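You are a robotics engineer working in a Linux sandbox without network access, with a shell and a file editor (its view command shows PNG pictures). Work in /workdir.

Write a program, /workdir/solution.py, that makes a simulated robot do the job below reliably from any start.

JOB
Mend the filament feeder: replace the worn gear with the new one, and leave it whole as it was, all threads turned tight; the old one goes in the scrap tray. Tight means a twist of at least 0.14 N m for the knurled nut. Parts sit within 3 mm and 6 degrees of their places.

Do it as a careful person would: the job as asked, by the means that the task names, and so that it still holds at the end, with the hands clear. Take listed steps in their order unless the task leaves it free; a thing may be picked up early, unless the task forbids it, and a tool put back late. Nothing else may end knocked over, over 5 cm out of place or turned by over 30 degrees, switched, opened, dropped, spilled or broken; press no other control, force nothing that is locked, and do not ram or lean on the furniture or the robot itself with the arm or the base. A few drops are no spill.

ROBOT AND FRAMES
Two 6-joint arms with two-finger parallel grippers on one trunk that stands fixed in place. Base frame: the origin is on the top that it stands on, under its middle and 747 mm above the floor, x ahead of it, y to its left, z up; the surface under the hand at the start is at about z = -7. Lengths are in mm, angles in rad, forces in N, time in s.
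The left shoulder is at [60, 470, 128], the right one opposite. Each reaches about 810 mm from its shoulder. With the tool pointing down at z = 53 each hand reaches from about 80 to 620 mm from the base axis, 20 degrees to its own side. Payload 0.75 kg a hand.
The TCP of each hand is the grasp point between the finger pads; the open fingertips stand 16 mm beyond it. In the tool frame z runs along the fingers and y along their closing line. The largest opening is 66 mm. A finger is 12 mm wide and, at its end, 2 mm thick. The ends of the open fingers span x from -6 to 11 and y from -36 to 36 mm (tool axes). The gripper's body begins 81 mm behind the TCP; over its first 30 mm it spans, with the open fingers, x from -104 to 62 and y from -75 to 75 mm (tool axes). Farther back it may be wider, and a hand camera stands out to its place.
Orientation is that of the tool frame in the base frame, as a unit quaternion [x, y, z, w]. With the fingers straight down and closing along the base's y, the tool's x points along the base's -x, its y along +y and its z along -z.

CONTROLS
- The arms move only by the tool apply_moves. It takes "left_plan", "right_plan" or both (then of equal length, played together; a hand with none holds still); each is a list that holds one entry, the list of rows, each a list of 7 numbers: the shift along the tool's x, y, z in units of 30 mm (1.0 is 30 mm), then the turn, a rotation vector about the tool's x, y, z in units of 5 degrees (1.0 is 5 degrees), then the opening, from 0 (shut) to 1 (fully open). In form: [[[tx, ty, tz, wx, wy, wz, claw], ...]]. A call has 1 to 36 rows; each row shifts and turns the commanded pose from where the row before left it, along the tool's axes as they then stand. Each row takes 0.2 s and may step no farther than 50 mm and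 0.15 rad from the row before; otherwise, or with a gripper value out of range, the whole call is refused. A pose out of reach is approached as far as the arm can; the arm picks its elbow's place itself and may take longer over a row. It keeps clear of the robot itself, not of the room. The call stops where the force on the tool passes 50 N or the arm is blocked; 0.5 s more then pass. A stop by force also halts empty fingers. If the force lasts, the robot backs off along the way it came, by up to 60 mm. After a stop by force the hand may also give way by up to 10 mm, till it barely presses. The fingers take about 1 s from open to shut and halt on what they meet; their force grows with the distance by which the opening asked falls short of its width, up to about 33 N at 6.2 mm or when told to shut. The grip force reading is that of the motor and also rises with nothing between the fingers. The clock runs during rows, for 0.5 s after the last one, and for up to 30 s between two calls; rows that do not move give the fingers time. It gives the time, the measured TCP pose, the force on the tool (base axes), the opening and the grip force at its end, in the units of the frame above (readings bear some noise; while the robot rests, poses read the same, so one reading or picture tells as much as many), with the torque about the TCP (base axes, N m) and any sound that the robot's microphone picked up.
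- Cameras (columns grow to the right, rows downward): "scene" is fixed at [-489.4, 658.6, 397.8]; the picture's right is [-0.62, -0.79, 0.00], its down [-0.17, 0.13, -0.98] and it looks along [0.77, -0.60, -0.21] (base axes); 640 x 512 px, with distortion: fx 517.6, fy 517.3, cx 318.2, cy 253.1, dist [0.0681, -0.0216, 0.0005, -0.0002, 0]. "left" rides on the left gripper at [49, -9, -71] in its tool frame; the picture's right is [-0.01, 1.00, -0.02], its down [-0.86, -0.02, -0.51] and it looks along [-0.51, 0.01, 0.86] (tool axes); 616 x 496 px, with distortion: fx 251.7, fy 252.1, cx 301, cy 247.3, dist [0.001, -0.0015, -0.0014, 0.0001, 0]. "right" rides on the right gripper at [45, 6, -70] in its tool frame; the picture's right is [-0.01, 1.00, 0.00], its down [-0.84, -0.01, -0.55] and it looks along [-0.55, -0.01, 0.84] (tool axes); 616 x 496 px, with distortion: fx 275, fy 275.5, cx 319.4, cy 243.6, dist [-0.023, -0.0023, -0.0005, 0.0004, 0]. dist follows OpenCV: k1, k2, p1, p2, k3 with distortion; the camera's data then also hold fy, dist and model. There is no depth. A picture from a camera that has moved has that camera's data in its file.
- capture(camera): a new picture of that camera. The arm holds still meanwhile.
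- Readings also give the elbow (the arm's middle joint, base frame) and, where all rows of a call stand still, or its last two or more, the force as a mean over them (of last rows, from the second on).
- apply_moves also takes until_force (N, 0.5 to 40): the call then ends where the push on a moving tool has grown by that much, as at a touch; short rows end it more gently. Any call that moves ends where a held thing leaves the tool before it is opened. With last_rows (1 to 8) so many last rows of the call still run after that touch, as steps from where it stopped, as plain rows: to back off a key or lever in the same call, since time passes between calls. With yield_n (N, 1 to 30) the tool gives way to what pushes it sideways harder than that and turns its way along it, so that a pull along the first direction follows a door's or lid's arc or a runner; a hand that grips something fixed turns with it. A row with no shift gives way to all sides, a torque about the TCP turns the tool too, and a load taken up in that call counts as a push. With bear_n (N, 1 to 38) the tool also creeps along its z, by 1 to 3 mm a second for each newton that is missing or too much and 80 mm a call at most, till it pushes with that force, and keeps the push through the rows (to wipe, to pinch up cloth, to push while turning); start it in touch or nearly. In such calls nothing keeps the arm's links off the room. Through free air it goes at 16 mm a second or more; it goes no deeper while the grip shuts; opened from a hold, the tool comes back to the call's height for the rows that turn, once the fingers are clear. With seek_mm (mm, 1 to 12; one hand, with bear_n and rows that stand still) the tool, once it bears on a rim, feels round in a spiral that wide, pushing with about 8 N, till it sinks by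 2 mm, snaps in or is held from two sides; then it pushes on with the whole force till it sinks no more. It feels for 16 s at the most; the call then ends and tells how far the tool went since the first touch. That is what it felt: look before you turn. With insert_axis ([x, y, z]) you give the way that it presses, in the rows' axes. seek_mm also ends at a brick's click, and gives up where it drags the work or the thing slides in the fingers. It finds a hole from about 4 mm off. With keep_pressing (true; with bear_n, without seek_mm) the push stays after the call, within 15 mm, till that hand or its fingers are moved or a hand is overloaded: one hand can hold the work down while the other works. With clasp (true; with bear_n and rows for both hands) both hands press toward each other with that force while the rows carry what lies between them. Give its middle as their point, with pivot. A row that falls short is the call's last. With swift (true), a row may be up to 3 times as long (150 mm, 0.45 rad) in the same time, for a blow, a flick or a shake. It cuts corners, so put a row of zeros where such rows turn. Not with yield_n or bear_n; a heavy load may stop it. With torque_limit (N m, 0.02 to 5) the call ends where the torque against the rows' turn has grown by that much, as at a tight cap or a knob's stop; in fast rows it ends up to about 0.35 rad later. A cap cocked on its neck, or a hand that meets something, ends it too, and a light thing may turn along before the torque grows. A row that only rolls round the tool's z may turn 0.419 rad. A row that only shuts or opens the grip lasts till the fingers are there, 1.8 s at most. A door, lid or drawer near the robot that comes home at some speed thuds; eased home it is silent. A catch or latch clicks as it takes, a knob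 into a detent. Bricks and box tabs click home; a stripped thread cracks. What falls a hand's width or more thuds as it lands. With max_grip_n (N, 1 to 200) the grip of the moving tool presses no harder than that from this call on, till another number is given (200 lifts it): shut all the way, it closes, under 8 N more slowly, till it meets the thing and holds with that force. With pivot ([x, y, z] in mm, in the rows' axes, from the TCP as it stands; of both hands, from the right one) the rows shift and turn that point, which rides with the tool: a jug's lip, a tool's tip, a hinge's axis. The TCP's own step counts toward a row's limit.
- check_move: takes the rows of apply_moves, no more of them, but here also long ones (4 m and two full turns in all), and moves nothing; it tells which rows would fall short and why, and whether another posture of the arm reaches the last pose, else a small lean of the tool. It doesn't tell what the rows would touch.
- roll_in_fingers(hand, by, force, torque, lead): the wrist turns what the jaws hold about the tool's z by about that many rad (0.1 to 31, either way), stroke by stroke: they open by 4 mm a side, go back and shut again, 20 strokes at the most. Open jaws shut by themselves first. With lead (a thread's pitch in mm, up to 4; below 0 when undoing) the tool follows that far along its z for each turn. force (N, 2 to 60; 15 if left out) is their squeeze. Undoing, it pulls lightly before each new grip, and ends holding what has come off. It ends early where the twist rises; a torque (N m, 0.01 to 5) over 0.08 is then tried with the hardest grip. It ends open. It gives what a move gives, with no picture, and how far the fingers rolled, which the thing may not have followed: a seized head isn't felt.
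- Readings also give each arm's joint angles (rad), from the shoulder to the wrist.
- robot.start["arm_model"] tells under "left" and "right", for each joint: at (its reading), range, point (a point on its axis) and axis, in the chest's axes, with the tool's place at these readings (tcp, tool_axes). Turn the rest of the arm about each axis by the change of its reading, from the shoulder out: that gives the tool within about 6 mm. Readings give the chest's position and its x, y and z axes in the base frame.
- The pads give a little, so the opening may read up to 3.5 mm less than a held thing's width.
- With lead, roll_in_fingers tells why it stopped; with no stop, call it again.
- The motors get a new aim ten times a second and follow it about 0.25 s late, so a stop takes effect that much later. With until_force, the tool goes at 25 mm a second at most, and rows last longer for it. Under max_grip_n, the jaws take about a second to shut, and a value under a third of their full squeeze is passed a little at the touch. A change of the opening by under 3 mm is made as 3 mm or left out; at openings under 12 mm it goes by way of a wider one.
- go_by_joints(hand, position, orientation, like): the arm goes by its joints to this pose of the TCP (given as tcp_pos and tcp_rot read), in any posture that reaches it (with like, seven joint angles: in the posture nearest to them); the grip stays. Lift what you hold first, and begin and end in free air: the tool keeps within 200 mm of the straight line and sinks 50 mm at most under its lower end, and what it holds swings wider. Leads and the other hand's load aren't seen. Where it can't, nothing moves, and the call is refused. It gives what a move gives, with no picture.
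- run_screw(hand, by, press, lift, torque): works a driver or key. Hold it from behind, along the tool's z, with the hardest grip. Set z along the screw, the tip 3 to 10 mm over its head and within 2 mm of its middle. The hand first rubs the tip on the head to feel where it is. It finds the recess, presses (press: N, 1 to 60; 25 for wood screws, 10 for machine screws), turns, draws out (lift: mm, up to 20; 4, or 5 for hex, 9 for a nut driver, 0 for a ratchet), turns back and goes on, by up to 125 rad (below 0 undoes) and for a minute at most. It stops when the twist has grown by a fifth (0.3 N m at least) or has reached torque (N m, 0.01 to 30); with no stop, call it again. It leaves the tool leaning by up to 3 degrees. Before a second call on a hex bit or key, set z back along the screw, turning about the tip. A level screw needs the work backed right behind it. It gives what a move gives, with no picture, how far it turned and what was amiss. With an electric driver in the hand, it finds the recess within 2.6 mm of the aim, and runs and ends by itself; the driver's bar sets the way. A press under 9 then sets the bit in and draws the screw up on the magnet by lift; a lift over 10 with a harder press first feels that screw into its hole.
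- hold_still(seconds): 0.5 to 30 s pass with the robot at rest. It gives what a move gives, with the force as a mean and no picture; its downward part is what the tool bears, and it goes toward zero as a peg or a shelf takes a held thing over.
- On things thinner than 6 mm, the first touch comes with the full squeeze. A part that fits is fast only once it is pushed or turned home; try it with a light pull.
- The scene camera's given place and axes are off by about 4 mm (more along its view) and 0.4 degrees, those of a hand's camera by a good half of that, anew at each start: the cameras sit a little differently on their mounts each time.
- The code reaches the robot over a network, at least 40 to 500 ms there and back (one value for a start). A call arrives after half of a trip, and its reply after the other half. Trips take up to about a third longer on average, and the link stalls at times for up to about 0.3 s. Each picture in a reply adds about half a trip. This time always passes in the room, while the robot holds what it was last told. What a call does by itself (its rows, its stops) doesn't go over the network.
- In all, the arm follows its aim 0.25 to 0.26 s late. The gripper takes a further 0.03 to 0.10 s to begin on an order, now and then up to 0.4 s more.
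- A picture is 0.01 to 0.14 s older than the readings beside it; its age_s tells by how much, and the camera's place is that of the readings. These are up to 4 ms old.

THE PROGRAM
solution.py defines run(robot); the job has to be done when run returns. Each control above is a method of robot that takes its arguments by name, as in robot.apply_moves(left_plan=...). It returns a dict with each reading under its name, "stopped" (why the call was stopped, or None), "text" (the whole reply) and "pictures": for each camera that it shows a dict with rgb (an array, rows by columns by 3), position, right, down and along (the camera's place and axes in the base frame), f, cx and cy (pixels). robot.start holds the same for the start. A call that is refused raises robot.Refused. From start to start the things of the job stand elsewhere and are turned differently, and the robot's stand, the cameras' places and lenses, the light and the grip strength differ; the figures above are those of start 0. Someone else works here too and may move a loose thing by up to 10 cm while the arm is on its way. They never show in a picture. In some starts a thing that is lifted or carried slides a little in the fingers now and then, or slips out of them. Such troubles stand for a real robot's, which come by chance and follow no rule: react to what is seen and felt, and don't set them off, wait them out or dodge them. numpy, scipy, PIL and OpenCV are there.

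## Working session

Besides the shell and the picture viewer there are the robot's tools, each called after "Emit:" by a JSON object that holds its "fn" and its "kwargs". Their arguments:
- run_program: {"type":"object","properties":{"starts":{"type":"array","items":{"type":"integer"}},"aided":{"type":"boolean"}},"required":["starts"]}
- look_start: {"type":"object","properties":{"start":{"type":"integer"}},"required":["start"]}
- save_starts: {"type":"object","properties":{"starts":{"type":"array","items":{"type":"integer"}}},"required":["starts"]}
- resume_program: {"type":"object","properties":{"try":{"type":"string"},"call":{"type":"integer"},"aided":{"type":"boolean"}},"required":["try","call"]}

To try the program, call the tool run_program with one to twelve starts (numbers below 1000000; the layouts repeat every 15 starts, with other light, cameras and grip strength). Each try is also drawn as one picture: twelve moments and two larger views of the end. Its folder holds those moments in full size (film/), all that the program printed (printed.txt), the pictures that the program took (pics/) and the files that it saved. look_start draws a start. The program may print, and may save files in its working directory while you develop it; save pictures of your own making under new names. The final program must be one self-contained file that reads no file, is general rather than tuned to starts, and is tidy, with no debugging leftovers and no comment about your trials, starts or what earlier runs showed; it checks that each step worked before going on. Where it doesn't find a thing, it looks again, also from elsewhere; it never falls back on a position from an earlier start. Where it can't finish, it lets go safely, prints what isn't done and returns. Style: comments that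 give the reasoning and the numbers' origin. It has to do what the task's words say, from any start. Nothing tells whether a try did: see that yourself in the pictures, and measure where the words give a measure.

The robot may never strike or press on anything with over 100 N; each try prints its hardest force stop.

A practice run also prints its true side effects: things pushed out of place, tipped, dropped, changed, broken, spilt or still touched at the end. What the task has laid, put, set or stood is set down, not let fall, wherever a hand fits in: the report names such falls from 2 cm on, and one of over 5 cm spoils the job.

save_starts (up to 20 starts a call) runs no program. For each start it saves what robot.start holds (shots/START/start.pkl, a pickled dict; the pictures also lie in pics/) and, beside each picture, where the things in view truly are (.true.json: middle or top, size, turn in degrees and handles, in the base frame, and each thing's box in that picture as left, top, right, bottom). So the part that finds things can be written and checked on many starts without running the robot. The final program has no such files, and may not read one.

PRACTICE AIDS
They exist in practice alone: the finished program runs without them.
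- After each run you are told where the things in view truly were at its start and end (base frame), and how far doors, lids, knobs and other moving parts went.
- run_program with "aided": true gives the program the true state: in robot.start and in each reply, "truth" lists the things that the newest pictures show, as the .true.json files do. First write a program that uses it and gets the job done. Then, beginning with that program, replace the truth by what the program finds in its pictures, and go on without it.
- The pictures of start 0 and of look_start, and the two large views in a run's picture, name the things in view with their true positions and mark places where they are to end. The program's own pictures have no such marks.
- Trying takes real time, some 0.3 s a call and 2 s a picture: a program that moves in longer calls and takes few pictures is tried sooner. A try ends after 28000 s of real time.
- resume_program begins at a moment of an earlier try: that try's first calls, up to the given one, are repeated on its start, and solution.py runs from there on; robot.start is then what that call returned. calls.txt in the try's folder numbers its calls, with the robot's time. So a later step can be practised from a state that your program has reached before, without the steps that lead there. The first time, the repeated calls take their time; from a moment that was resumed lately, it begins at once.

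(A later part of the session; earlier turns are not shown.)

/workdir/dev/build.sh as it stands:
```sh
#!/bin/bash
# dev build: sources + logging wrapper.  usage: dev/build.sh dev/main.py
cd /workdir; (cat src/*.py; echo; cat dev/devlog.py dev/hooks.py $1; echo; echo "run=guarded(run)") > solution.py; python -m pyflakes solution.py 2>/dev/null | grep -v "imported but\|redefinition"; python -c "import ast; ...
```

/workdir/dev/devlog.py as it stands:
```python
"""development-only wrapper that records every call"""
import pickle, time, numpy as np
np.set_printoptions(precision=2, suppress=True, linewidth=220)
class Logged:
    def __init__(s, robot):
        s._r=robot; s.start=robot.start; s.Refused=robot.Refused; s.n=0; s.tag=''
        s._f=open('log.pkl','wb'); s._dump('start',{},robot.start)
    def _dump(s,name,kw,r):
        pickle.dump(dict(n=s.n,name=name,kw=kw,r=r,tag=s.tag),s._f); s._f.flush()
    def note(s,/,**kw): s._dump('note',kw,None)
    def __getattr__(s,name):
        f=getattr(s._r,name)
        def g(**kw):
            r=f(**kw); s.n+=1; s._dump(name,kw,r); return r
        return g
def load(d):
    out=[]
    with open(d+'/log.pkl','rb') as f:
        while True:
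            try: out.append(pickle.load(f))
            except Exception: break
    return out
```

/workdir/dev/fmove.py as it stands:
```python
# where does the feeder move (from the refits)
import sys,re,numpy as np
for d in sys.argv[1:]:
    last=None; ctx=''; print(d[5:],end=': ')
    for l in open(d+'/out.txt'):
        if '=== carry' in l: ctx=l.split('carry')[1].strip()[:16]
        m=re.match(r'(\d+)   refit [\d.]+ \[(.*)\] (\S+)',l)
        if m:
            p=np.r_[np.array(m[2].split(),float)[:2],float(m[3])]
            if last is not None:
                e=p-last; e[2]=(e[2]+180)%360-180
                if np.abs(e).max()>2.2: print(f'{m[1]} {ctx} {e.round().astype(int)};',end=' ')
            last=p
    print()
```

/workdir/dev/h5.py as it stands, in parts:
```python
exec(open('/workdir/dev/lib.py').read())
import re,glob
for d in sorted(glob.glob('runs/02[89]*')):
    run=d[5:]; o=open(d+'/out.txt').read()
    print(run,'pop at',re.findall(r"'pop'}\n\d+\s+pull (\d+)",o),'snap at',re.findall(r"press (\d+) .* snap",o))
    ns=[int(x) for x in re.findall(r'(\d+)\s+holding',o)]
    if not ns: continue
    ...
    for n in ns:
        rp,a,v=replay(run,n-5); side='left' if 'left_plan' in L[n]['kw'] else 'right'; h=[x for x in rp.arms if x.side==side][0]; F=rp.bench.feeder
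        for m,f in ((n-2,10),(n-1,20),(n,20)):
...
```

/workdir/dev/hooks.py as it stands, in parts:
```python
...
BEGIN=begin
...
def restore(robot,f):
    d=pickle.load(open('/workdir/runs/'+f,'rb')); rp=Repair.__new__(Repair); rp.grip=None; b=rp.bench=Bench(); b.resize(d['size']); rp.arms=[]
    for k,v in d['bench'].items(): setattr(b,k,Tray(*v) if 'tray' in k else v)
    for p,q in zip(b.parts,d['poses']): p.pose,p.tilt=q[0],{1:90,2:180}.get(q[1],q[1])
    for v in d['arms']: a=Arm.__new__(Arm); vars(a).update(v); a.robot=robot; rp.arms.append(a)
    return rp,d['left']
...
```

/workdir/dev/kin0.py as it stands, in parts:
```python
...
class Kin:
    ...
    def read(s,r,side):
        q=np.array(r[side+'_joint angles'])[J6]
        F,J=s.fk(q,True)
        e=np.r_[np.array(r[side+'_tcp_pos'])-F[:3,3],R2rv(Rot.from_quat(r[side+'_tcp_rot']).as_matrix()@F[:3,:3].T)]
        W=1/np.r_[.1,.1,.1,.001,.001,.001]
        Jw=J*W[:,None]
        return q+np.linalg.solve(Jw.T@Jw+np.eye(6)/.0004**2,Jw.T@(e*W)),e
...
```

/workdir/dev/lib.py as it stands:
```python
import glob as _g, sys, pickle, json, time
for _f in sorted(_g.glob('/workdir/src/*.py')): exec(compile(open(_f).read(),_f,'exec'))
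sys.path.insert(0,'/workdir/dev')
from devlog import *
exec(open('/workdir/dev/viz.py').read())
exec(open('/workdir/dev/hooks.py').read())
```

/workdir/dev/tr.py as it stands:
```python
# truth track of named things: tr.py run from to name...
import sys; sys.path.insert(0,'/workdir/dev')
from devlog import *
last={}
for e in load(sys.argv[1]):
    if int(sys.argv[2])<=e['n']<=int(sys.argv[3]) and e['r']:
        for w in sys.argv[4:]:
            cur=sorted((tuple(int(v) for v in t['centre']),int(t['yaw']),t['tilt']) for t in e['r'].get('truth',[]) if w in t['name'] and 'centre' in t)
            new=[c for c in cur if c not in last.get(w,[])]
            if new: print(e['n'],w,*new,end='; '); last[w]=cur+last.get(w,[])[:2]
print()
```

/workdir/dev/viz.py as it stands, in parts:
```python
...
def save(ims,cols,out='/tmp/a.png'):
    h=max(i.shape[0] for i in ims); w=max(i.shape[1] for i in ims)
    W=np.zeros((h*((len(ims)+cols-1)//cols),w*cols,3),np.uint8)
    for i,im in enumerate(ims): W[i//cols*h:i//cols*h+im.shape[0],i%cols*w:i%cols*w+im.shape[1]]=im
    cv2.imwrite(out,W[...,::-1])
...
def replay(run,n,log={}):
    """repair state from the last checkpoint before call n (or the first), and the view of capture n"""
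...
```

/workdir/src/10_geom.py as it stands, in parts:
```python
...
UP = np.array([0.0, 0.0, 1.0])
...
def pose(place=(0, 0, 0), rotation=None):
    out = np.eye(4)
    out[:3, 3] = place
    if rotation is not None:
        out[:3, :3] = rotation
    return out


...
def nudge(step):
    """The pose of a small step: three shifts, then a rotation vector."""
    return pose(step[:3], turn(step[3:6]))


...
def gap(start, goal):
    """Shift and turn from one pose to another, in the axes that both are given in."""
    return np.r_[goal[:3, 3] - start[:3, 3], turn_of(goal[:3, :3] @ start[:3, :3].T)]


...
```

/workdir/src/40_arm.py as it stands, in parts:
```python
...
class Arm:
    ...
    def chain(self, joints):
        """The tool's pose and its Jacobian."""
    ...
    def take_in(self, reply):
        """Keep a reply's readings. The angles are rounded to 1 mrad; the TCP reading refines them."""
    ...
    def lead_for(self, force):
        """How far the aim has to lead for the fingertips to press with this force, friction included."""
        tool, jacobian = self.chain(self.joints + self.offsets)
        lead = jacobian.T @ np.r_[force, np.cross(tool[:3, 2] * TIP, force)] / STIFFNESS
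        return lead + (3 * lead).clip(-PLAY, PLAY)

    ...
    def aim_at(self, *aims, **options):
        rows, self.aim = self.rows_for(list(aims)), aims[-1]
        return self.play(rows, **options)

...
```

```bash
cd /workdir && grep -h "holding" runs/029_start105/out.txt; grep -h "press" runs/029_start105/out.txt; cat > dev/exp_k.py <<'E'
def run(robot):
    robot=BEGIN(robot)
    side=max(('left','right'),key=lambda s:robot.start[s+'_ft_force'][2])
    rp,_=restore(robot,'029_start105/'+sorted((f for f in __import__('os').listdir('/workdir/runs/029_start105') if f.startswith('ck')),key=len)[0])
    a=[a for a in rp.arms if a.side==side][0]; a.take_in(robot.start); a.claw=0; a.held_width=None
    base=a.aim=a.joints+a.lead_for(-10*UP); data=[]
    rng=np.random.default_rng(0); d=np.array([12,10,12,25,25,40])/1000
    for v in [s*e for e in np.eye(6) for s in (1,-1,1,-1)]+list(rng.uniform(-.7,.7,(16,6))):
        ok=a.aim_at(base+v*d)
        data.append((a.aim,a.joints,-a.chain(a.joints)[1].T@np.r_[a.force,1000*np.array(a.reply[side+'_wrist_torque'])]))
        if not ok: break
    np.save('k.npy',np.array(data))
E
dev/build.sh dev/exp_k.py
```

```text
80   holding [-29.27  19.06  52.62] [  0.4 -15.3  28.5]
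621   press 8 [-0.8  -1.42 -0.78] [-0.2 -1.3 11.4] 
622   press 12 [-0.9  -1.34 -0.65] [ 0.4  1.4 17.7] 
623   press 16 [-1.01 -1.38 -0.48] [-0.6  2.1 22.7] 
624   press 20 [-1.43 -1.15 -0.05] [ 0.4  0.7 24.7] 
625   press 24 [-1.49 -0.92  0.39] [-0.3 -3.2 32.8] snap
```

Emit:
{"fn": "resume_program", "kwargs": {"try": "029_start105", "call": 78}}

```text
start 105: the program ran to its end; ended at 206 s after 40 calls; force stops 0; side effects: ex body is still touched; ex knob is still touched; picture: runs/030_start105/film.png
truly, at the start (base frame, mm): feeder body middle [145.0, -91.0, 40.0], turned -42.0 degrees; idler bearing middle [131.0, -79.0, 52.0], turned -42.0 degrees; new gear middle [249.0, 65.0, 6.0], turned 90.0 degrees; feeder cover middle [145.0, -91.0, 71.0], turned -42.0 degrees; knurled nut middle [117.0, -66.0, 82.0], turned 49.0 degrees; knurled nut middle [173.0, -117.0, 83.0], turned 80.0 degrees; feed knob middle [146.0, -93.0, 85.0], turned -42.0 degrees; worn gear middle [146.0, -93.0, 56.0], turned -42.0 degrees; scrap tray top [232.0, -267.0, -3.0], turned -109.0 degrees; scrap tray middle [232.0, -267.0, 3.0], turned -109.0 degrees; toy crab middle [264.0, -610.0, 4.0], turned -18.0 degrees; clicker case middle [155.0, -606.0, 3.0], turned 39.0 degrees; leaflet middle [517.0, -178.0, 125.0], turned -84.0 degrees; parts tray middle [286.0, 99.0, -2.0], turned -87.0 degrees
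truly, at the end (base frame, mm): feeder body middle [144.0, -91.0, 40.0], turned -42.0 degrees; idler bearing middle [131.0, -79.0, 52.0], turned -42.0 degrees; new gear middle [249.0, 65.0, 6.0], turned 90.0 degrees; feeder cover middle [144.0, -91.0, 71.0], turned -42.0 degrees; knurled nut middle [117.0, -66.0, 82.0], turned 49.0 degrees; knurled nut middle [172.0, -117.0, 83.0], turned 80.0 degrees; feed knob middle [146.0, -93.0, 85.0], turned -42.0 degrees; worn gear middle [146.0, -93.0, 56.0], turned -42.0 degrees; scrap tray top [232.0, -267.0, -3.0], turned -109.0 degrees; parts tray middle [286.0, 99.0, -2.0], turned -87.0 degrees; scrap tray middle [232.0, -267.0, 3.0], turned -109.0 degrees; leaflet middle [517.0, -178.0, 125.0], turned -84.0 degrees
```

Emit:
{"fn": "resume_program", "kwargs": {"try": "029_start105", "call": 622}}

```text
start 105: the program ran to its end; ended at 1162 s after 40 calls; force stops 0; side effects: none; picture: runs/031_start105/film.png
truly, at the start (base frame, mm): feeder body middle [145.0, -91.0, 40.0], turned -42.0 degrees; idler bearing middle [131.0, -79.0, 52.0], turned -42.0 degrees; new gear middle [249.0, 65.0, 6.0], turned 90.0 degrees; feeder cover middle [145.0, -91.0, 71.0], turned -42.0 degrees; knurled nut middle [117.0, -66.0, 82.0], turned 49.0 degrees; knurled nut middle [173.0, -117.0, 83.0], turned 80.0 degrees; feed knob middle [146.0, -93.0, 85.0], turned -42.0 degrees; worn gear middle [146.0, -93.0, 56.0], turned -42.0 degrees; scrap tray top [232.0, -267.0, -3.0], turned -109.0 degrees; scrap tray middle [232.0, -267.0, 3.0], turned -109.0 degrees; toy crab middle [264.0, -610.0, 4.0], turned -18.0 degrees; clicker case middle [155.0, -606.0, 3.0], turned 39.0 degrees; leaflet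 middle [517.0, -178.0, 125.0], turned -84.0 degrees; parts tray middle [286.0, 99.0, -2.0], turned -87.0 degrees
truly, at the end (base frame, mm): feeder body middle [153.0, -101.0, 40.0], turned -40.0 degrees; idler bearing middle [139.0, -89.0, 52.0], turned -40.0 degrees; new gear middle [249.0, 65.0, 6.0], turned 90.0 degrees; feeder cover middle [20.0, -188.0, -4.0], turned -120.0 degrees; knurled nut middle [294.0, -78.0, -1.0], turned -130.0 degrees; knurled nut middle [134.0, 58.0, -1.0], turned 15.0 degrees; feed knob middle [285.0, -144.0, -1.0], turned -106.0 degrees; worn gear middle [233.0, -267.0, 7.0], turned -125.0 degrees; scrap tray top [232.0, -267.0, -3.0], turned -109.0 degrees; leaflet middle [626.0, -140.0, 125.0], turned -84.0 degrees; scrap tray middle [232.0, -267.0, 3.0], turned -109.0 degrees; parts tray middle [286.0, 99.0, -2.0], turned -87.0 degrees
```

```bash
cd /workdir && python - <<'E'
import numpy as np
np.set_printoptions(precision=1,suppress=True,linewidth=200)
for r in('030','031'):
    D=np.load(f'runs/{r}_start105/k.npy'); lead=D[:,0]-D[:,1]; tau=D[:,2]/1000
    A=np.c_[lead,np.ones(len(lead))]; K=np.linalg.lstsq(A,tau,rcond=None)[0]
    print(r,D[0,1],'lead sd',lead.std(0)*1000); print(K.T); print('res',(A@K-tau).std(0)*1000)
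E
```

```text
030 [ 1.3  0.5  2.1 -0.7 -0.8  1.9] lead sd [4.5 4.4 4.9 8.  7.  8.4]
[[ 91.8  20.3  33.9   0.9 -16.9 -12.5  -0.4]
 [ 57.1 174.6  47.1  15.3  71.4 -17.5  -0.6]
 [ -2.9 -44.4 202.3 -50.5  22.9   0.2   1.5]
 [-13.4   6.8 -35.5  20.1   5.1   8.7  -0.2]
 [  4.8  50.4   5.8  -2.4  36.5  -2.9  -0.4]
 [  0.5  -3.2   5.5   6.7   2.7   7.7   0. ]]
res [321.2 553.6 534.9 116.8 142.   44.1]
031 [0.5 0.8 0.8 0.3 1.4 1.9] lead sd [3.1 4.5 5.5 3.2 6.1 3.7]
[[ 17.5 -32.3   0.   11.2  35.1   0.8   1.3]
 [-38.1  43.3  83.   13.5  45.6   9.5  -2. ]
 [-19.1 -50.1 121.7   7.2 119.7  15.2  -0.3]
 [  2.7  -8.  -15.4  13.9  -4.8   3.5   1.4]
 [ -4.6 -78.8  86.3  -2.2 110.7   9.8   0.5]
 [ -1.4  -0.8   2.3   2.    2.    2.9   0.1]]
res [ 319.6  783.  1116.7   93.1  763.3   24.9]
```

```bash
cd /workdir && python - <<'E'
import numpy as np
np.set_printoptions(precision=1,suppress=True,linewidth=200)
D=np.load(f'runs/030_start105/k.npy'); lead=D[:,0]-D[:,1]; tau=D[:,2]/1000
for i in range(6):
    p=np.polyfit(lead[:,i],tau[:,i],1); print(i,p[0].round(1),'res',(np.polyval(p,lead[:,i])-tau[:,i]).std().round(2),'sd',tau[:,i].std().round(2))
for k in range(0,24,2): print((D[k,0]-D[k+1,0])*1000,(lead[k]-lead[k+1])*1000,(tau[k]-tau[k+1]).round(2)*10)
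E
```

```text
0 83.6 res 0.39 sd 0.54
1 213.5 res 0.8 sd 1.23
2 224.3 res 0.72 sd 1.32
3 26.0 res 0.23 sd 0.31
4 49.4 res 0.25 sd 0.42
5 8.0 res 0.07 sd 0.1
[24.  0.  0.  0.  0.  0.] [22.  -0.3 -0.4 -8.7 -0.3  2.1] [18.8  8.8  5.6 -5.  -0.5 -0.3]
[24.  0.  0.  0.  0.  0.] [24.   0.1  0.2  0.  -0.2  2.1] [31.6 15.  -7.7 -2.6  0.5  0.4]
[ 0. 20.  0.  0.  0.  0.] [ 1.2 16.5 -0.  -1.3  9.6 -0.1] [ 6.9 40.8  7.2 -0.9 11.8  0.4]
[ 0. 20.  0.  0.  0.  0.] [ 0.2 19.2  0.  -0.2  2.2  1.8] [ -0.2  34.6 -14.1   2.9   9.8  -1.2]
[ 0.  0. 24.  0.  0.  0.] [-0.4  0.  23.6 -1.9  0.1  1.9] [ 5.1 -0.5 50.1 -8.3 -1.8  1.9]
[ 0.  0. 24.  0.  0.  0.] [ -3.4  -0.1  21.8 -14.1  -0.2   4.8] [14.5 24.9 50.5 -9.7  5.3  1. ]
[ 0.  0.  0. 50.  0.  0.] [-4.   0.2 -2.1 32.9 -2.   3.9] [  1.2   3.4 -22.7   7.7  -2.7   1.9]
[ 0.  0.  0. 50.  0.  0.] [-5.5 -0.3 -3.5 26.1 -0.1  5.1] [ -1.5   9.2 -21.7   8.5  -0.7   2.4]
[ 0.  0.  0.  0. 50.  0.] [-3.4  6.8  1.2  2.9 29.2 -1.1] [  1.6  32.4 -11.7   4.6  13.    0.5]
[ 0.  0.  0.  0. 50.  0.] [-3.2  5.2  1.  -0.1 33.  -0. ] [-10.4  33.2  13.    1.9  16.5   0.9]
[ 0.  0.  0.  0.  0. 80.] [ 0.8 -0.9  0.1  1.6  1.8 43.9] [ -0.1 -10.   -1.9   3.   -3.    3.1]
[ 0.  0.  0.  0.  0. 80.] [-0.4  0.1 -0.6 -1.8 -1.9 26.2] [-1.5 -6.  12.8 -0.1  0.3  3.1]
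```

```bash
cd /workdir && export OMP_NUM_THREADS=1; cat > dev/k2.py <<'E'
exec(open('/workdir/dev/lib.py').read())
import re,glob,os
if not os.path.exists('/tmp/kd.pkl'):
    G=[]
    rp,a,v=replay('029_start105',70)
    for r,side in(('030','left'),('031','right')):
        G.append((r,[x for x in rp.arms if x.side==side][0],[(d[0]-d[1],d[1],d[2]) for d in np.load(f'runs/{r}_start105/k.npy')]))
    for d in sorted(glob.glob('runs/02[89]*')):
        run=d[5:]; o=open(d+'/out.txt').read(); L={e['n']:e for e in load(d) if e['name']!='note'}
        rp,a,v=replay(run,70)
        seqs=[('hold',[(n-2,-10),(n-1,-20),(n,-20)]) for n in map(int,re.findall(r'(\d+)\s+holding',o))]
        seqs+=[('press',[(int(n),-int(f)) for n,f in re.findall(r'(\d+)\s+press (\d+)',o)])]
        seqs+=[('pull',[(int(n),int(f)) for n,f in re.findall(r'(\d+)\s+pull (\d+)',o) if int(n)<72][:4])]
        for tag,seq in seqs:
            rows=[]
            for m,f in seq:
                side='left' if 'left_plan' in L[m]['kw'] else 'right'; h=[x for x in rp.arms if x.side==side][0]
                if L[m]['r']['stopped']: break
                h.take_in(L[m-1]['r']); aim=h.joints+h.lead_for(f*UP); r=L[m]['r']; h.take_in(r)
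                rows.append((aim-h.joints,h.joints,-h.chain(h.joints)[1].T@np.r_[h.force,1000*np.array(r[side+'_wrist_torque'])]))
            if len(rows)>1: h.reply=None; G.append((tag,h,rows))
    pickle.dump(G,open('/tmp/kd.pkl','wb'))
G=pickle.load(open('/tmp/kd.pkl','rb'))
P=[]
for tag,a,rows in G:
    T,J=zip(*(a.chain(q) for _,q,_ in rows)); J=np.array(J); z=np.array(T)[:,:3,2]
    P.append((tag,np.array([r[0] for r in rows]),np.array([r[2] for r in rows]),J,np.cross(J[:,3:],z[:,:,None],axis=1),np.linalg.inv(J).transpose(0,2,1)))
def res(x,model):
    out=[]
    for tag,e,tau,J,dJ,Ji in P:
        K=np.diag(x[:6]*1000)+0*J
        if model>0: H=J[:,:3]-dJ*x[7]; K=K+x[6]*H.transpose(0,2,1)@H
        if model>1: H=J[:,:3]-dJ*200; K=K+x[8]*H.transpose(0,2,1)@H
        if model>2: K=K+x[9]*1000*J[:,3:].transpose(0,2,1)@J[:,3:]
        w=(Ji@((K@e[:,:,None])-tau[:,:,None]))[:,:,0]/[.8,.8,.8,30,30,30]; out.append(w-w.mean(0))
    return out
for model in range(4):
    s=least_squares(lambda x:np.concatenate(res(x,model)).ravel(),[43,200,200,10,20,10,.3,100,0,0],loss='soft_l1',f_scale=2)
    R=res(s.x,model); print(model,s.x,round(s.cost),{t:round(float(np.median(np.abs(np.concatenate([r for r,p in zip(R,P) if p[0]==t]))))*1.48,2) for t in('030','031','hold','press','pull')})
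E
python dev/k2.py
```

```text
0 [ 13.1   -0.62   1.64   2.3    6.71  -0.65   0.3  100.     0.     0.  ] 4845 {'030': 4.1, '031': 3.08, 'hold': 2.69, 'press': 1.8, 'pull': 1.71}
1 [ 0.82 -0.87 -1.03  2.6   7.79 -0.73  0.62  3.5   0.    0.  ] 3562 {'030': 3.51, '031': 3.06, 'hold': 1.87, 'press': 1.61, 'pull': 1.67}
2 [ 3.58  1.33 -1.78  2.65  8.76 -0.64  0.67 13.74 -0.06  0.  ] 3559 {'030': 3.53, '031': 2.95, 'hold': 1.84, 'press': 1.59, 'pull': 1.68}
3 [-3.24 -0.37 -1.61  2.83  8.89 -1.42  1.06 83.65 -0.43  8.91] 3419 {'030': 3.37, '031': 2.96, 'hold': 1.73, 'press': 1.6, 'pull': 1.66}
```

```bash
cd /workdir && export OMP_NUM_THREADS=1; python - <<'E'
s=open('dev/k2.py').read(); exec(s[:s.index('def res(')])
def Kof(x,J,dJ):
    H=J[:,:3]-dJ*x[7]; W=J[:,:3]-dJ*200
    return np.diag(x[:6]*1000)+x[6]*H.transpose(0,2,1)@H+x[8]*W.transpose(0,2,1)@W+x[9]*1000*J[:,3:].transpose(0,2,1)@J[:,3:]
K0=np.diag([80,250,220,15,37,10])*1000
Wt=[np.linalg.inv(np.linalg.cholesky(J.transpose(0,2,1)@np.diag(np.array([.7,.7,.7,30,30,30])**2)@J+K0@K0*(0.0007**2))) for tag,e,tau,J,dJ,Ji in P]
def res(x):
    out=[]
    for (tag,e,tau,J,dJ,Ji),W in zip(P,Wt):
        w=(Kof(x,J,dJ)@e[:,:,None])[:,:,0]-tau; out.append((W@(w-w.mean(0))[:,:,None])[:,:,0])
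    return out
x0=np.array([43,200,200,10,20,10,.3,100,0.1,1.])
for free in([0,1,2,3,4,5],[6,7,9],[0,1,2,3,4,5,6,7],list(range(10))):
    def full(y): x=np.zeros(10); x[free]=y; return x
    s=least_squares(lambda y:np.concatenate(res(full(y))).ravel(),x0[free],loss='soft_l1',f_scale=2)
    R=res(full(s.x)); print(full(s.x),round(s.cost),{t:round(float(np.median(np.abs(np.concatenate([r for r,p in zip(R,P) if p[0]==t]))))*1.48,2) for t in('030','031','hold','press','pull')})
E
```

```text
[ 25.39 117.36 101.93  12.21  38.45  -0.46   0.     0.     0.     0.  ] 3550 {'030': 3.07, '031': 2.25, 'hold': 3.84, 'press': 1.27, 'pull': 1.16}
[ 0.    0.    0.    0.    0.    0.    0.59 18.54  0.    8.57] 2352 {'030': 2.91, '031': 2.19, 'hold': 1.35, 'press': 1.24, 'pull': 1.29}
[-5.63 23.69 17.42  5.75 19.87  2.61  0.59 13.71  0.    0.  ] 2315 {'030': 2.68, '031': 2.17, 'hold': 1.45, 'press': 1.1, 'pull': 1.18}
[-12.57  24.54  19.26   6.61  21.58  -1.79   1.07  99.63  -0.47   8.88] 2214 {'030': 2.62, '031': 2.22, 'hold': 1.42, 'press': 1.09, 'pull': 1.18}
```

```bash
cd /workdir && export OMP_NUM_THREADS=1; cat > dev/k3.py <<'E'
exec(open('/workdir/dev/lib.py').read())
run=sys.argv[1]; side=sys.argv[2]; a0,a1=int(sys.argv[3]),int(sys.argv[4]); C=None
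for e in load('runs/'+run):
    if e['name']=='note' or not a0<=e['n']<=a1 or side+'_tcp_pos' not in e['r']: continue
    r=e['r']; T=pose(r[side+'_tcp_pos'],Rotation.from_quat(r[side+'_tcp_rot']).as_matrix())
    if C is None: C=T0=T
    else:
        for row in e['kw'].get(side+'_plan',[[]])[0]: C=C@nudge(np.array(row[:6])*([30]*3+[np.radians(5)]*3))
    print(e['n'],e['name'][:5],side+'_plan' in e['kw'],'pos',gap(T0,T)[:3].round(1),'lead',(gap(T,C)*[1,1,1,1e3,1e3,1e3]).round(1),r[side+'_ft_force'],r[side+'_wrist_torque'],(r['stopped'] or '')[:30],r.get('heard',''))
E
python dev/k3.py 028_start13 right 65 90 | grep -v "^7[2-9]"; python dev/k3.py 029_start104 left 705 713
```

```text
65 apply True pos [0. 0. 0.] lead [0. 0. 0. 0. 0. 0.] [-0.1, 2.3, 0.9] [-0.11, 0.07, 0.0]  
66 apply True pos [0. 0. 0.] lead [ 0.7  2.9  9.7 25.2 -5.   1.3] [-0.3, -1.0, -8.1] [0.2, -0.01, 0.02]  
67 apply True pos [0.4 0.1 0. ] lead [ 0.6  3.4 11.6 30.4 -4.6  0.5] [1.2, 4.9, -11.2] [-0.11, 0.08, 0.04]  
68 apply True pos [0.4 0.1 0. ] lead [ 1.2  4.2 13.6 35.6 -6.8 -0.7] [0.7, 0.6, -15.8] [0.27, 0.01, -0.01]  
69 apply True pos [0.5 0.  0. ] lead [ 1.2  4.6 14.5 38.  -7.7  0.9] [0.4, 0.2, -15.1] [0.26, 0.03, 0.0]  
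70 apply True pos [0.4 0.1 0. ] lead [-0.  -0.5 -0.2 -2.1  0.6 -0.4] [1.4, 2.6, -0.5] [-0.11, 0.21, 0.0]  
71 apply False pos [0.4 0.1 0. ] lead [-0.  -0.5 -0.2 -0.6  1.8 -0.3] [0.4, 3.3, -0.3] [-0.12, 0.18, -0.02]  
80 apply False pos [0.5 0.1 0. ] lead [-0.1 -0.5 -0.2 -2.1  0.6 -0.4] [0.4, 1.6, -0.3] [-0.15, -0.11, -0.02]  
81 apply True pos [0.5 0.1 0. ] lead [ 1.3  5.  15.5 41.  -5.2  0.6] [-1.1, 0.3, -16.5] [0.0, -0.18, -0.05]  
82 apply True pos [0.4 0.6 5.3] lead [  1.8   5.   12.1  42.2 -10.6   2.6] [-1.8, -4.1, -6.0] [0.1, 0.0, 0.02]  pop
84 apply False pos [0.9 1.4 7. ] lead [ 1.3  4.2 10.4 35.6 -5.6  2.5] [-0.2, 0.0, -2.9] [-0.16, 0.04, 0.01]  
85 apply False pos [0.9 1.4 7.1] lead [ 1.3  4.2 10.3 35.6 -5.6  2.5] [-0.6, -3.2, -4.6] [0.04, 0.05, 0.02]  
86 apply False pos [1.  1.7 7.6] lead [ 1.2  3.9  9.8 34.1 -6.9  2.5] [-0.1, -1.6, -4.4] [0.0, 0.05, -0.02]  
87 apply False pos [1.  1.7 7.7] lead [ 1.2  3.9  9.7 34.1 -6.9  2.5] [-1.0, -1.4, -4.2] [0.05, 0.03, -0.01]  
88 go_by False pos [1.  1.7 7.7] lead [ 1.2  3.9  9.7 34.1 -6.9  2.5] [0.2, -1.2, -3.9] [-0.1, 0.05, -0.02]  
89 apply False pos [1.  1.7 7.7] lead [ 1.2  3.9  9.7 34.1 -6.9  2.5] [0.3, 0.2, -3.3] [-0.11, 0.05, 0.0]  
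90 apply True pos [ 0.6 -1.1 16.1] lead [ 0.8  2.1  9.5 18.9 -2.1 -1.8] [0.1, -0.1, -3.4] [0.16, 0.06, -0.03]  
705 apply True pos [0. 0. 0.] lead [0. 0. 0. 0. 0. 0.] [-1.0, -1.5, 7.2] [0.16, -0.02, 0.02]  
706 apply True pos [ 0.1 -0.2 -0.4] lead [-2.  -0.3 -4.5 13.1  1.7  2.8] [-0.6, 5.2, 11.5] [-0.16, 0.05, -0.01]  
707 apply True pos [ 0.2 -0.5 -0.6] lead [-2.9  0.8 -8.5 20.8  7.1  0.6] [-0.3, 4.5, 17.1] [0.07, -0.03, -0.04]  
708 apply True pos [ 0.3 -0.5 -0.7] lead [ -3.5   1.9 -12.5  28.   13.5   2.1] [0.5, 1.6, 20.2] [0.12, 0.01, -0.06]  
709 apply True pos [ 0.5 -0.5 -0.8] lead [ -4.5   3.2 -16.2  40.1  12.3   2.3] [0.5, 0.4, 26.4] [0.17, 0.04, 0.0]  
710 apply True pos [ 0.7 -0.2 -1.8] lead [ -4.4   4.3 -19.1  48.9  12.2   3.6] [1.3, -0.3, 33.7] [0.17, 0.04, -0.04]  
711 apply True pos [ 0.8 -0.2 -1.8] lead [ -4.5   6.  -23.6  59.5  12.1   2.8] [0.8, 0.1, 39.7] [0.17, -0.06, -0.07]  
712 apply True pos [ 0.9 -0.2 -1.8] lead [ -4.1   7.8 -27.3  68.6  17.6   4. ] [0.1, 1.8, 45.5] [0.19, 0.0, -0.06]  
713 apply True pos [ 1.5 -0.3 -0.9] lead [ -5.    9.4 -31.9  80.3  20.7  -0.2] [0.7, 0.1, -0.7] [-0.04, -0.03, -0.02] stopped in row 4 (left hand):  snap
```

```bash
cd /workdir && export OMP_NUM_THREADS=1; python - <<'E'
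s=open('dev/k2.py').read(); exec(s[:s.index('def res(')])
np.set_printoptions(precision=1)
for tag,e,tau,J,dJ,Ji in P:
    if tag in('press',) or tag=='hold' :
        k=-1 if tag=='press' else 1
        de=(e[k]-e[0])*1000; dt=(tau[k]-tau[0]); print(tag,de.round()[:5],(dt/100).round()[:5],'k',(dt/de).round()[1:5],'dx',(J[0]@de/1000*[1,1,1,1e3,1e3,1e3]).round()[:5],'dF',(Ji[0]@dt).round()[:5])
E
```

```text
press [-0. 11.  8. -0. -1.] [ 6. 29. 24.  2.  3.] k [  251.   313. -1161.  -512.] dx [ -0.  -2.  -6. -18.   4.] dF [  -2.   -1.   -7. -104.  -23.]
hold [ -0.  -1.   5. -18.   1.] [ 1. -3. -0.  1. -0.] k [393.  -8.  -4. -48.] dx [-1. -1. -0.  3.  3.] dF [-1. -1.  1. 13. 33.]
press [-0.  6.  5. -1.  1.] [ 5. 20. 13.  4. -1.] k [ 313.  267. -628. -175.] dx [ -0.  -2.  -4. -12.   2.] dF [ -1.   0.  -5. 196. 109.]
hold [-2. 25. 20. -1. 20.] [-1. 69. 59. -9. 20.] k [275. 295. 731. 101.] dx [  1. -11. -21. -54. -22.] dF [  0.  -5. -13. 201.  90.]
press [-1.  5.  4.  1.  2.] [-3. 22. 23. -1.  6.] k [ 440.  611. -155.  275.] dx [-0.  2. -3. 11.  2.] dF [  0.   3.  -5. 107.  50.]
hold [  0.  23.  26. -14.  25.] [  0.  82.  74. -14.  27.] k [349. 282.  94. 110.] dx [ -2.  12. -25.  70.  -9.] dF [ -1.   7. -15.  33. -37.]
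press [ 1. 23. 20.  2. -1.] [-1. 84. 63.  0.  3.] k [ 374.  316.    8. -312.] dx [ -2.  -6. -15. -41.  10.] dF [  0.  -1. -21. -35. -89.]
hold [-1. 25. 21. -4. 28.] [ 0. 78. 67. -1. 33.] k [312. 326.  16. 116.] dx [ -2. -11. -24. -72.  16.] dF [  -1.   -4.  -15. -206.   -5.]
press [ 0. 24. 20. -0.  6.] [ 2. 75. 79.  0. 16.] k [315. 397. -87. 277.] dx [ -1.   7. -16.  49.   8.] dF [  -2.   10.  -19. -393. -100.]
hold [  2.  25.  20. -13.  31.] [-4. 83. 54. -8. 29.] k [329. 274.  66.  93.] dx [ -5.   9. -25.  72.   9.] dF [  1.   0. -17.  80. -34.]
press [ 1. 21. 20. -2.  0.] [-4. 57. 37. -1.  3.] k [ 278.  189.   57. 1612.] dx [ -3.  -4. -17. -36.  19.] dF [  0.  -2. -11. 130. 145.]
hold [  0.  25.  23. -20.  28.] [ -6.  90.  65. -11.  33.] k [361. 286.  56. 118.] dx [ -4. -10. -27. -74. -16.] dF [   1.   -3.  -17. -192. -204.]
hold [ -2.  24.  22. -29.  27.] [ -5.  87.  59. -10.  28.] k [363. 267.  33. 104.] dx [ -2. -11. -27. -73. -12.] dF [   1.   -1.  -16. -107. -172.]
hold [ -2.  35.  20. -44.  16.] [  5.  99.  65. -25.  24.] k [281. 320.  57. 150.] dx [ -5. -11. -32. -68. -19.] dF [  -0.   -2.  -18. -243. -114.]
press [ 0. 21. 18.  1.  4.] [-2. 58. 64. -0. 10.] k [277. 358. -46. 228.] dx [ -2.   7. -13.  42.  10.] dF [  -1.    7.  -17. -382.   45.]
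hold [ 2. 25. 20. 25. 26.] [-1. 57. 56. 10. 25.] k [224. 285.  38.  98.] dx [  0. -12. -22. -62.  31.] dF [  -2.   -6.  -11. -186.   67.]
press [-1. 22. 13.  5.  5.] [-1. 72. 65.  0. 16.] k [322. 496.   3. 340.] dx [ -1.   5. -15.  39.  11.] dF [  -1.    9.  -15. -314.  -91.]
hold [ -6.  26.  17. -21.  20.] [  2.  58.  57. -10.  17.] k [228. 340.  49.  86.] dx [  1. -11. -21. -56. -22.] dF [ -1.  -7. -11. 221. -56.]
press [ 1. 18. 13.  0. -2.] [-0. 50. 32. -0. -0.] k [ 282.  242. -161.   19.] dx [ -1.   4. -11.  29.   5.] dF [  0.  -1. -12. 185.  14.]
hold [ 1. 28. 24. 15. 20.] [ 6. 90. 80. -1. 34.] k [319. 331.  -5. 168.] dx [ -5.  11. -29.  65.  32.] dF [ -4.   7. -14. 117. 139.]
press [ 2.  6.  7. -2. -1.] [ 4. 14.  3.  1. -3.] k [240.  45. -59. 413.] dx [ -2.  -1.  -5. -11.   5.] dF [   1.    3.   -3. -195.  104.]
hold [ 3. 28. 19. -9. 31.] [-8. 78. 55. -9. 29.] k [283. 288. 101.  96.] dx [ -3.   9. -26.  71. -17.] dF [   2.    2.  -15.  172. -117.]
press [ 0. 17. 12.  1.  4.] [ 5. 31. 21.  2.  1.] k [178. 176. 176.  25.] dx [ -1.  -5. -10. -33.   7.] dF [  -1.    1.   -7. -217. -102.]
hold [-1. 23. 22. -6. 30.] [-2. 63. 73. -0. 31.] k [277. 331.   0. 104.] dx [ -2. -12. -24. -74.   8.] dF [  -1.  -10.  -11. -259.  -11.]
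press [ -1.  37.  30.   5. -11.] [ -1. 136.  98.   1.  -2.] k [364. 330.  26.  18.] dx [ -2.   7. -23.  54.  15.] dF [  -1.    3.  -34. -285. -200.]
hold [  2.  27.  24. -19.  25.] [  4.  90.  64. -14.  31.] k [337. 271.  72. 121.] dx [ -4.  11. -27.  71. -17.] dF [  -0.    2.  -17.  107. -131.]
press [ 0. 24. 18.  3.  1.] [ 1. 84. 56.  1. -2.] k [ 354.  316.   48. -401.] dx [ -2.  -6. -14. -40.  12.] dF [   0.    2.  -21. -263.  132.]
hold [ -6.  24.  15. -25.  42.] [  3.  90.  69. -12.  35.] k [378. 447.  45.  84.] dx [ -1. -11. -24. -81.  10.] dF [  -1.   -3.  -18. -142.  102.]
press [-0. 11. 10.  1. -4.] [ 5. 41. 26.  1. -3.] k [372. 265.  42.  75.] dx [-1.  2. -7. 16.  5.] dF [  -1.   -0.  -10. -189. -130.]
hold [-2. 26. 22. -4. 23.] [ 2. 71. 69. -1. 33.] k [275. 317.  19. 145.] dx [ -2. -11. -23. -68.  17.] dF [  -2.   -6.  -14. -240.  -19.]
press [-1. 23. 13.  1.  0.] [ 8. 71. 47.  2.  1.] k [310. 377. 363. 454.] dx [ -1.   4. -15.  34.  10.] dF [  -2.    2.  -15. -237.   30.]
press [ 1.  5.  4. -1. -1.] [-6. 15. 14. -2.  0.] k [310. 333. 293. -44.] dx [-0.  1. -3.  8.  1.] dF [   1.    2.   -4. -274.   44.]
hold [ -6.  30.  25. -45.  11.] [ -6.  93.  70. -23.  15.] k [309. 280.  53. 143.] dx [ -2.  13. -29.  62. -21.] dF [   1.    6.  -17. -165.  170.]
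press [ 0. 15. 16.  2.  3.] [ 0. 52. 55. -1. 11.] k [340. 349. -47. 391.] dx [ -1.  -5. -11. -33.   8.] dF [ -1.  -6. -14. 288.  63.]
hold [-4. 25. 19. -9. 34.] [-3. 64. 64.  2. 28.] k [255. 333. -17.  81.] dx [ -2.  11. -26.  77.  18.] dF [ -1.   8. -11. 287. -45.]
press [-0. 23. 20.  3.  4.] [ 4. 62. 52.  2.  8.] k [275. 262.  51. 218.] dx [ -2.  -7. -15. -45.  10.] dF [  -1.   -2.  -15. -180. -184.]
```

```bash
cd /workdir && export OMP_NUM_THREADS=1; awk '$1>=524 && $1<=640' runs/029_start107/out.txt | grep -v "refit 0\." | cut -c1-150 | head -48; python dev/tr.py runs/029_start107 535 600 nut | fold -w 240;  python dev/fmove.py runs/029* | cut -c1-300
```

```text
525   on peg first nut 0.74 [ 0.08  0.12 -0.04]
525 CHECKPOINT 3
525 === carry second nut on the feeder 0
525   plan 0.17 left 0 165 0 [291.1    6.65  71.02] t 772.0
530   locate second nut 12 0.66 [164.33  14.52 -11.94] [ 0.26 -0.31 -0.19]
531     settle 1 [ 0.45  0.04 -1.81]
533   locate second nut 12 0.64 [164.2   14.57 -11.83] [-0.13  0.05  0.12]
534     settle 1 [ 0.54 -0.71  1.07]
535   grip True 19.5 [-0.72  0.   19.06]
540   in hand second nut 0.01 0.76 [ 0.14 -0.09 -0.44 -0.01 -0.    0.01] [-0.58 -0.09 18.62]
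544     settle 3 [-0.3   0.14 -0.53]
546   touch -0.47 [-0.53  0.01 -7.82] [-1.6  3.5 -1.1]
548   sought -3.29 [ 1.22 -3.73 -5.01] [-6.6  6.1 -3.6]
552     ! left  {'heard': 'thud'}
554   on peg second nut 0.0 [0. 0. 0.]
560   on peg second nut 0.11 [-0.06  0.06  4.18]
563   on peg second nut 0.12 [-0.02 -0.05 -0.58]
566   on peg second nut 0.13 [-0.03  0.04 -1.6 ]
566 HUNT second nut [292.86   9.67  71.36]
569   guess second nut 0.49 [290.05  33.77   1.29]
583   identify second nut 0 [290.05  33.77   1.29] -0.0 []
587   guess second nut 0.52 [320.29  23.38  -9.54]
601   identify second nut 0 [320.29  23.38  -9.54] -0.0 []
605   guess second nut 0.57 [279.02   9.67  -9.54]
621   identify second nut 0 [279.02   9.67  -9.54] -0.0 []
626   guess second nut 0.53 [377.25  84.12  -9.54]
535 nut ((164, 16, -3), 21, 0) ((323, -58, 80), -150, 0); 536 nut ((163, 18, 118), 21, 0); 537 nut ((288, 9, 129), -175, 0); 538 nut ((287, 10, 120), -175, 1); 539 nut ((291, 8, 106), -174, 1); 541 nut ((290, 7, 92), -174, 1); 542 nut ((289
, 8, 91), -174, 1); 543 nut ((289, 9, 91), -174, 1); 544 nut ((290, 9, 92), -174, 1); 545 nut ((290, 9, 89), -173, 1); 547 nut ((291, 11, 85), -171, 0) ((324, -57, 80), -151, 0); 548 nut ((292, 12, 86), -171, 0) ((324, -56, 80), -152, 0); 5
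49 nut ((293, 12, 88), -171, 0); 550 nut ((306, 19, 90), -102, 2); 551 nut ((322, 25, 93), -100, 1); 552 nut ((372, 88, 1), -54, 90); 
029_start100: 331 new gear on the  [ 0 -2  0]; 378 cover on the fee [ 0 -3  0]; 513 second nut on th [ 2 -4  2]; 596 second nut on th [ 0  1 -2]; 
029_start101: 
029_start102: 
029_start103: 471 first nut on the [-2 -5  0]; 
029_start104: 437 first nut on the [ 5 10 17]; 
029_start105: 
029_start106: 
029_start107: 554 second nut on th [ 3  2 -1]; 697 second nut on th [ 9 -5 -2]; 
029_start108: 
029_start109: 467 first nut on the [-20  -6  22]; 
029_start110: 
029_start113: 512 first nut on the [ 0  2 -3]; 
```

```bash
cd /workdir && export OMP_NUM_THREADS=1; awk '$1>=420 && $1<=440' runs/029_start104/out.txt | cut -c1-150; python dev/tr.py runs/029_start104 425 440 nut "feeder body"| fold -w 240; python dev/k3.py 029_start104 left 429 436 | cut -c1-170;  awk '$1>=450 && $1<=470' runs/029_start109/out.txt | cut -c1-150; python dev/tr.py runs/029_start109 455 468 nut "feeder body"| fold -w 240; python dev/k3.py 029_start109 left 458 466 | cut -c1-170; python dev/k3.py 029_start107 left 544 553 | cut -c1-170
```

```text
427     settle 7 [-0.46  0.25  0.08]
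429   touch 0.06 [-3.68 -0.86 -7.87] [-0.3  4.2 -0.7]
431   sought -4.71 [-10.27   0.65  -3.1 ] [ 1.1  0.6 -8.9]
437   refit 0.58 [138.11  69.45  -2.12] 95.4
437   on peg first nut 0.66 [-0.32  0.    4.82]
425 nut ((136, 90, 94), -2, 1) ((236, -48, 5), 173, 0); 425 feeder body ((130, 56, 44), 79, 0); 426 nut ((137, 89, 94), -2, 1); 427 nut ((137, 90, 94), -2, 1); 428 nut ((137, 91, 92), -2, 0); 429 nut ((137, 94, 92), -2, 1); 430 nut ((140, 1
00, 87), -1, 0); 430 feeder body ((140, 64, 44), 90, 0); 431 nut ((139, 100, 87), -1, 0); 432 nut ((138, 100, 87), -1, 0); 432 feeder body ((139, 65, 44), 91, 0); 433 nut ((134, 101, 87), 58, 0); 433 feeder body ((136, 65, 44), 94, 0); 434 
nut ((132, 101, 87), 58, 0); 434 feeder body ((135, 66, 44), 95, 0); 435 nut ((131, 102, 87), 58, 0); 435 feeder body ((134, 66, 44), 95, 0); 
429 apply True pos [0. 0. 0.] lead [0. 0. 0. 0. 0. 0.] [-0.3, 4.2, -0.7] [-0.2, -0.02, 0.0] stopped in row 3 (left hand):  
430 apply True pos [ 2.8  6.1 -5. ] lead [ -2.8  -6.1   5.   11.    5.3 -12.7] [2.6, 1.3, 3.2] [-0.48, -0.16, 0.06]  
431 apply True pos [ 2.6  6.1 -4.9] lead [ -1.  -11.1  17.4 -25.5  -5.5 -13.9] [1.1, 0.6, -8.9] [-0.38, -0.23, 0.0]  
432 apply True pos [ 0.9  6.7 -5.1] lead [ -0.1  -9.3  11.4 -10.8  -2.1 -10.5] [1.5, 1.1, -3.9] [-0.24, -0.18, -0.03]  
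433 apply True pos [-3.5  6.9 -5.3] lead [  4.3  -9.5  11.6 -18.8  -6.9  -3.7] [-0.3, 0.8, -4.5] [0.08, -0.34, -0.02]  
434 apply True pos [-5.7  7.4 -5.3] lead [  1.  -11.7  17.5 -27.8 -10.9  -5.5] [1.4, 0.6, -9.6] [-0.36, -0.24, -0.02]  
435 apply True pos [-6.1  7.5 -5.3] lead [  1.4 -11.8  17.5 -29.6 -10.   -5.5] [0.0, 1.5, -1.1] [-0.06, -0.01, 0.02]  
436 apply True pos [-11.9   5.8  19.2] lead [  5.6  -9.7  18.7 -30.8 -17.    3.2] [0.1, -1.1, -4.2] [-0.14, -0.11, -0.03]  
453   in hand first nut 0.01 0.72 [-1.73 -0.11  0.18 -0.02  0.23  0.01] [-1.9  -0.11 20.39]
453   refit 0.68 [145.63  96.48 -10.5 ] 78.81
457     settle 3 [ 0.03 -0.3  -0.4 ]
459   touch -0.52 [-1.3   0.09 -7.48] [-0.1  0.2 -1.2]
461   sought -4.67 [ -1.62 -11.18  -3.32] [-1.2  8.8 -8.5]
467   refit 0.67 [125.42  90.5  -10.4 ] 100.46
467   on peg first nut 0.74 [-0.45  0.21  5.01]
455 nut ((157, 134, 90), -4, 1) ((298, 76, -2), -86, 0); 455 feeder body ((148, 99, 38), 79, 0); 456 nut ((156, 134, 90), -4, 1); 458 nut ((156, 133, 87), -3, 1); 459 nut ((156, 135, 87), -3, 1); 460 nut ((155, 141, 84), 2, 0); 460 feeder b
ody ((150, 105, 38), 83, 0); 461 nut ((145, 137, 84), 0, 0); 461 feeder body ((144, 101, 39), 88, 0); 462 nut ((142, 135, 84), 0, 0); 462 feeder body ((141, 98, 38), 90, 0); 463 nut ((133, 131, 83), 59, 0); 463 feeder body ((136, 94, 38), 9
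5, 0); 464 nut ((123, 128, 83), 58, 0); 464 feeder body ((129, 92, 38), 100, 0); 466 nut ((122, 128, 83), 49, 0); 466 feeder body ((128, 92, 38), 101, 0); 
458 apply True pos [0. 0. 0.] lead [0. 0. 0. 0. 0. 0.] [-0.1, 0.9, -0.6] [-0.15, 0.01, 0.02] stopped in row 4 (left hand):  
459 apply True pos [ 0.4  0.9 -0.6] lead [-0.2  0.  -9.6 -1.8 -1.9  1.9] [-0.1, 0.2, -1.2] [-0.16, 0.0, 0.0] stopped in row 4 (left hand):  
460 apply True pos [-1.4  7.3 -5.2] lead [  1.6  -6.4  -5.   -9.7  12.2 -20.9] [3.2, 11.3, 11.1] [0.07, 0.03, -0.04]  
461 apply True pos [-10.8   3.4  -4.9] lead [ 13.1  -6.6   6.2 -36.3  -6.6   2.9] [-1.2, 8.8, -8.5] [0.1, -0.09, 0.0]  
462 apply True pos [-14.4   1.3  -5. ] lead [  6.2  -5.8   1.1 -26.9   5.3  -6.3] [0.6, 11.5, -0.4] [-0.08, -0.1, 0.01]  
463 apply True pos [-21.   -3.   -5.5] lead [ 12.8  -1.5   1.6 -15.4  -4.1  -3.1] [0.2, 0.9, -4.7] [0.01, 0.02, 0.04]  
464 apply True pos [-31.   -5.   -5.3] lead [ 13.4  -7.7   6.9 -41.2  -1.7   7.1] [-0.3, 7.0, -8.8] [0.18, -0.1, 0.01]  
465 apply True pos [-31.9  -9.1  -2.3] lead [ 14.3  -3.6   3.9 -28.6  -3.4   7. ] [-0.8, 3.0, -1.6] [0.13, -0.02, -0.05]  
466 apply True pos [-42.5 -15.6  22.3] lead [ 14.7  -2.5   7.9 -33.8   3.2  11.9] [1.1, -0.1, -4.1] [-0.13, -0.05, -0.02]  
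544 apply True pos [0. 0. 0.] lead [0. 0. 0. 0. 0. 0.] [-0.3, 0.2, -0.8] [0.1, 0.0, 0.02]  
545 apply True pos [ 0.2 -0.6 -2.9] lead [-1.3  1.7 -7.3  5.3  5.1  1.5] [-2.0, 2.0, -1.2] [-0.14, -0.08, -0.03] stopped in row 4 (left hand):  
546 apply True pos [ 0.  -0.3 -3. ] lead [ -2.1   2.3 -18.3  13.1  10.6   5.8] [-1.6, 3.5, -1.1] [-0.18, -0.15, 0.01] stopped in row 2 (left hand):  
547 apply True pos [ 1.2  2.1 -7.3] lead [ -3.3  -0.1 -14.   29.8   0.2  51.1] [-7.3, 5.1, 2.8] [-0.34, -0.28, -0.02]  
548 apply True pos [ 2.8  3.1 -5.8] lead [ -3.4  -6.2   3.  -15.5 -19.2  43.6] [-6.6, 6.1, -3.6] [-0.13, -0.16, 0.01]  
549 apply True pos [ 3.2  2.9 -4. ] lead [-2.9 -2.5 -7.6  7.7 -5.3 47.1] [-6.7, 5.6, -0.1] [0.0, -0.01, 0.01]  
550 apply True pos [17.6  9.9 -2.2] lead [-17.3  -9.5  -9.4   3.1  -0.9  12.8] [-4.2, 8.6, -1.8] [-0.05, -0.1, 0.0]  
551 apply True pos [33.4 15.9  1.9] lead [-18.  -10.2   0.4  -5.6  -9.2  24.5] [-0.4, 2.3, -3.5] [-0.18, -0.14, 0.0]  
552 apply True pos [33.4 17.   1.4] lead [-18.  -11.3   0.9  -8.1 -10.6  22.6] [-3.2, 5.5, -2.9] [-0.25, -0.06, 0.02]  thud
553 apply True pos [45.6 23.  27.9] lead [-16.  -10.1   5.8 -11.7 -14.6  23.7] [1.1, -2.0, -4.0] [-0.17, -0.08, 0.0]  
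```

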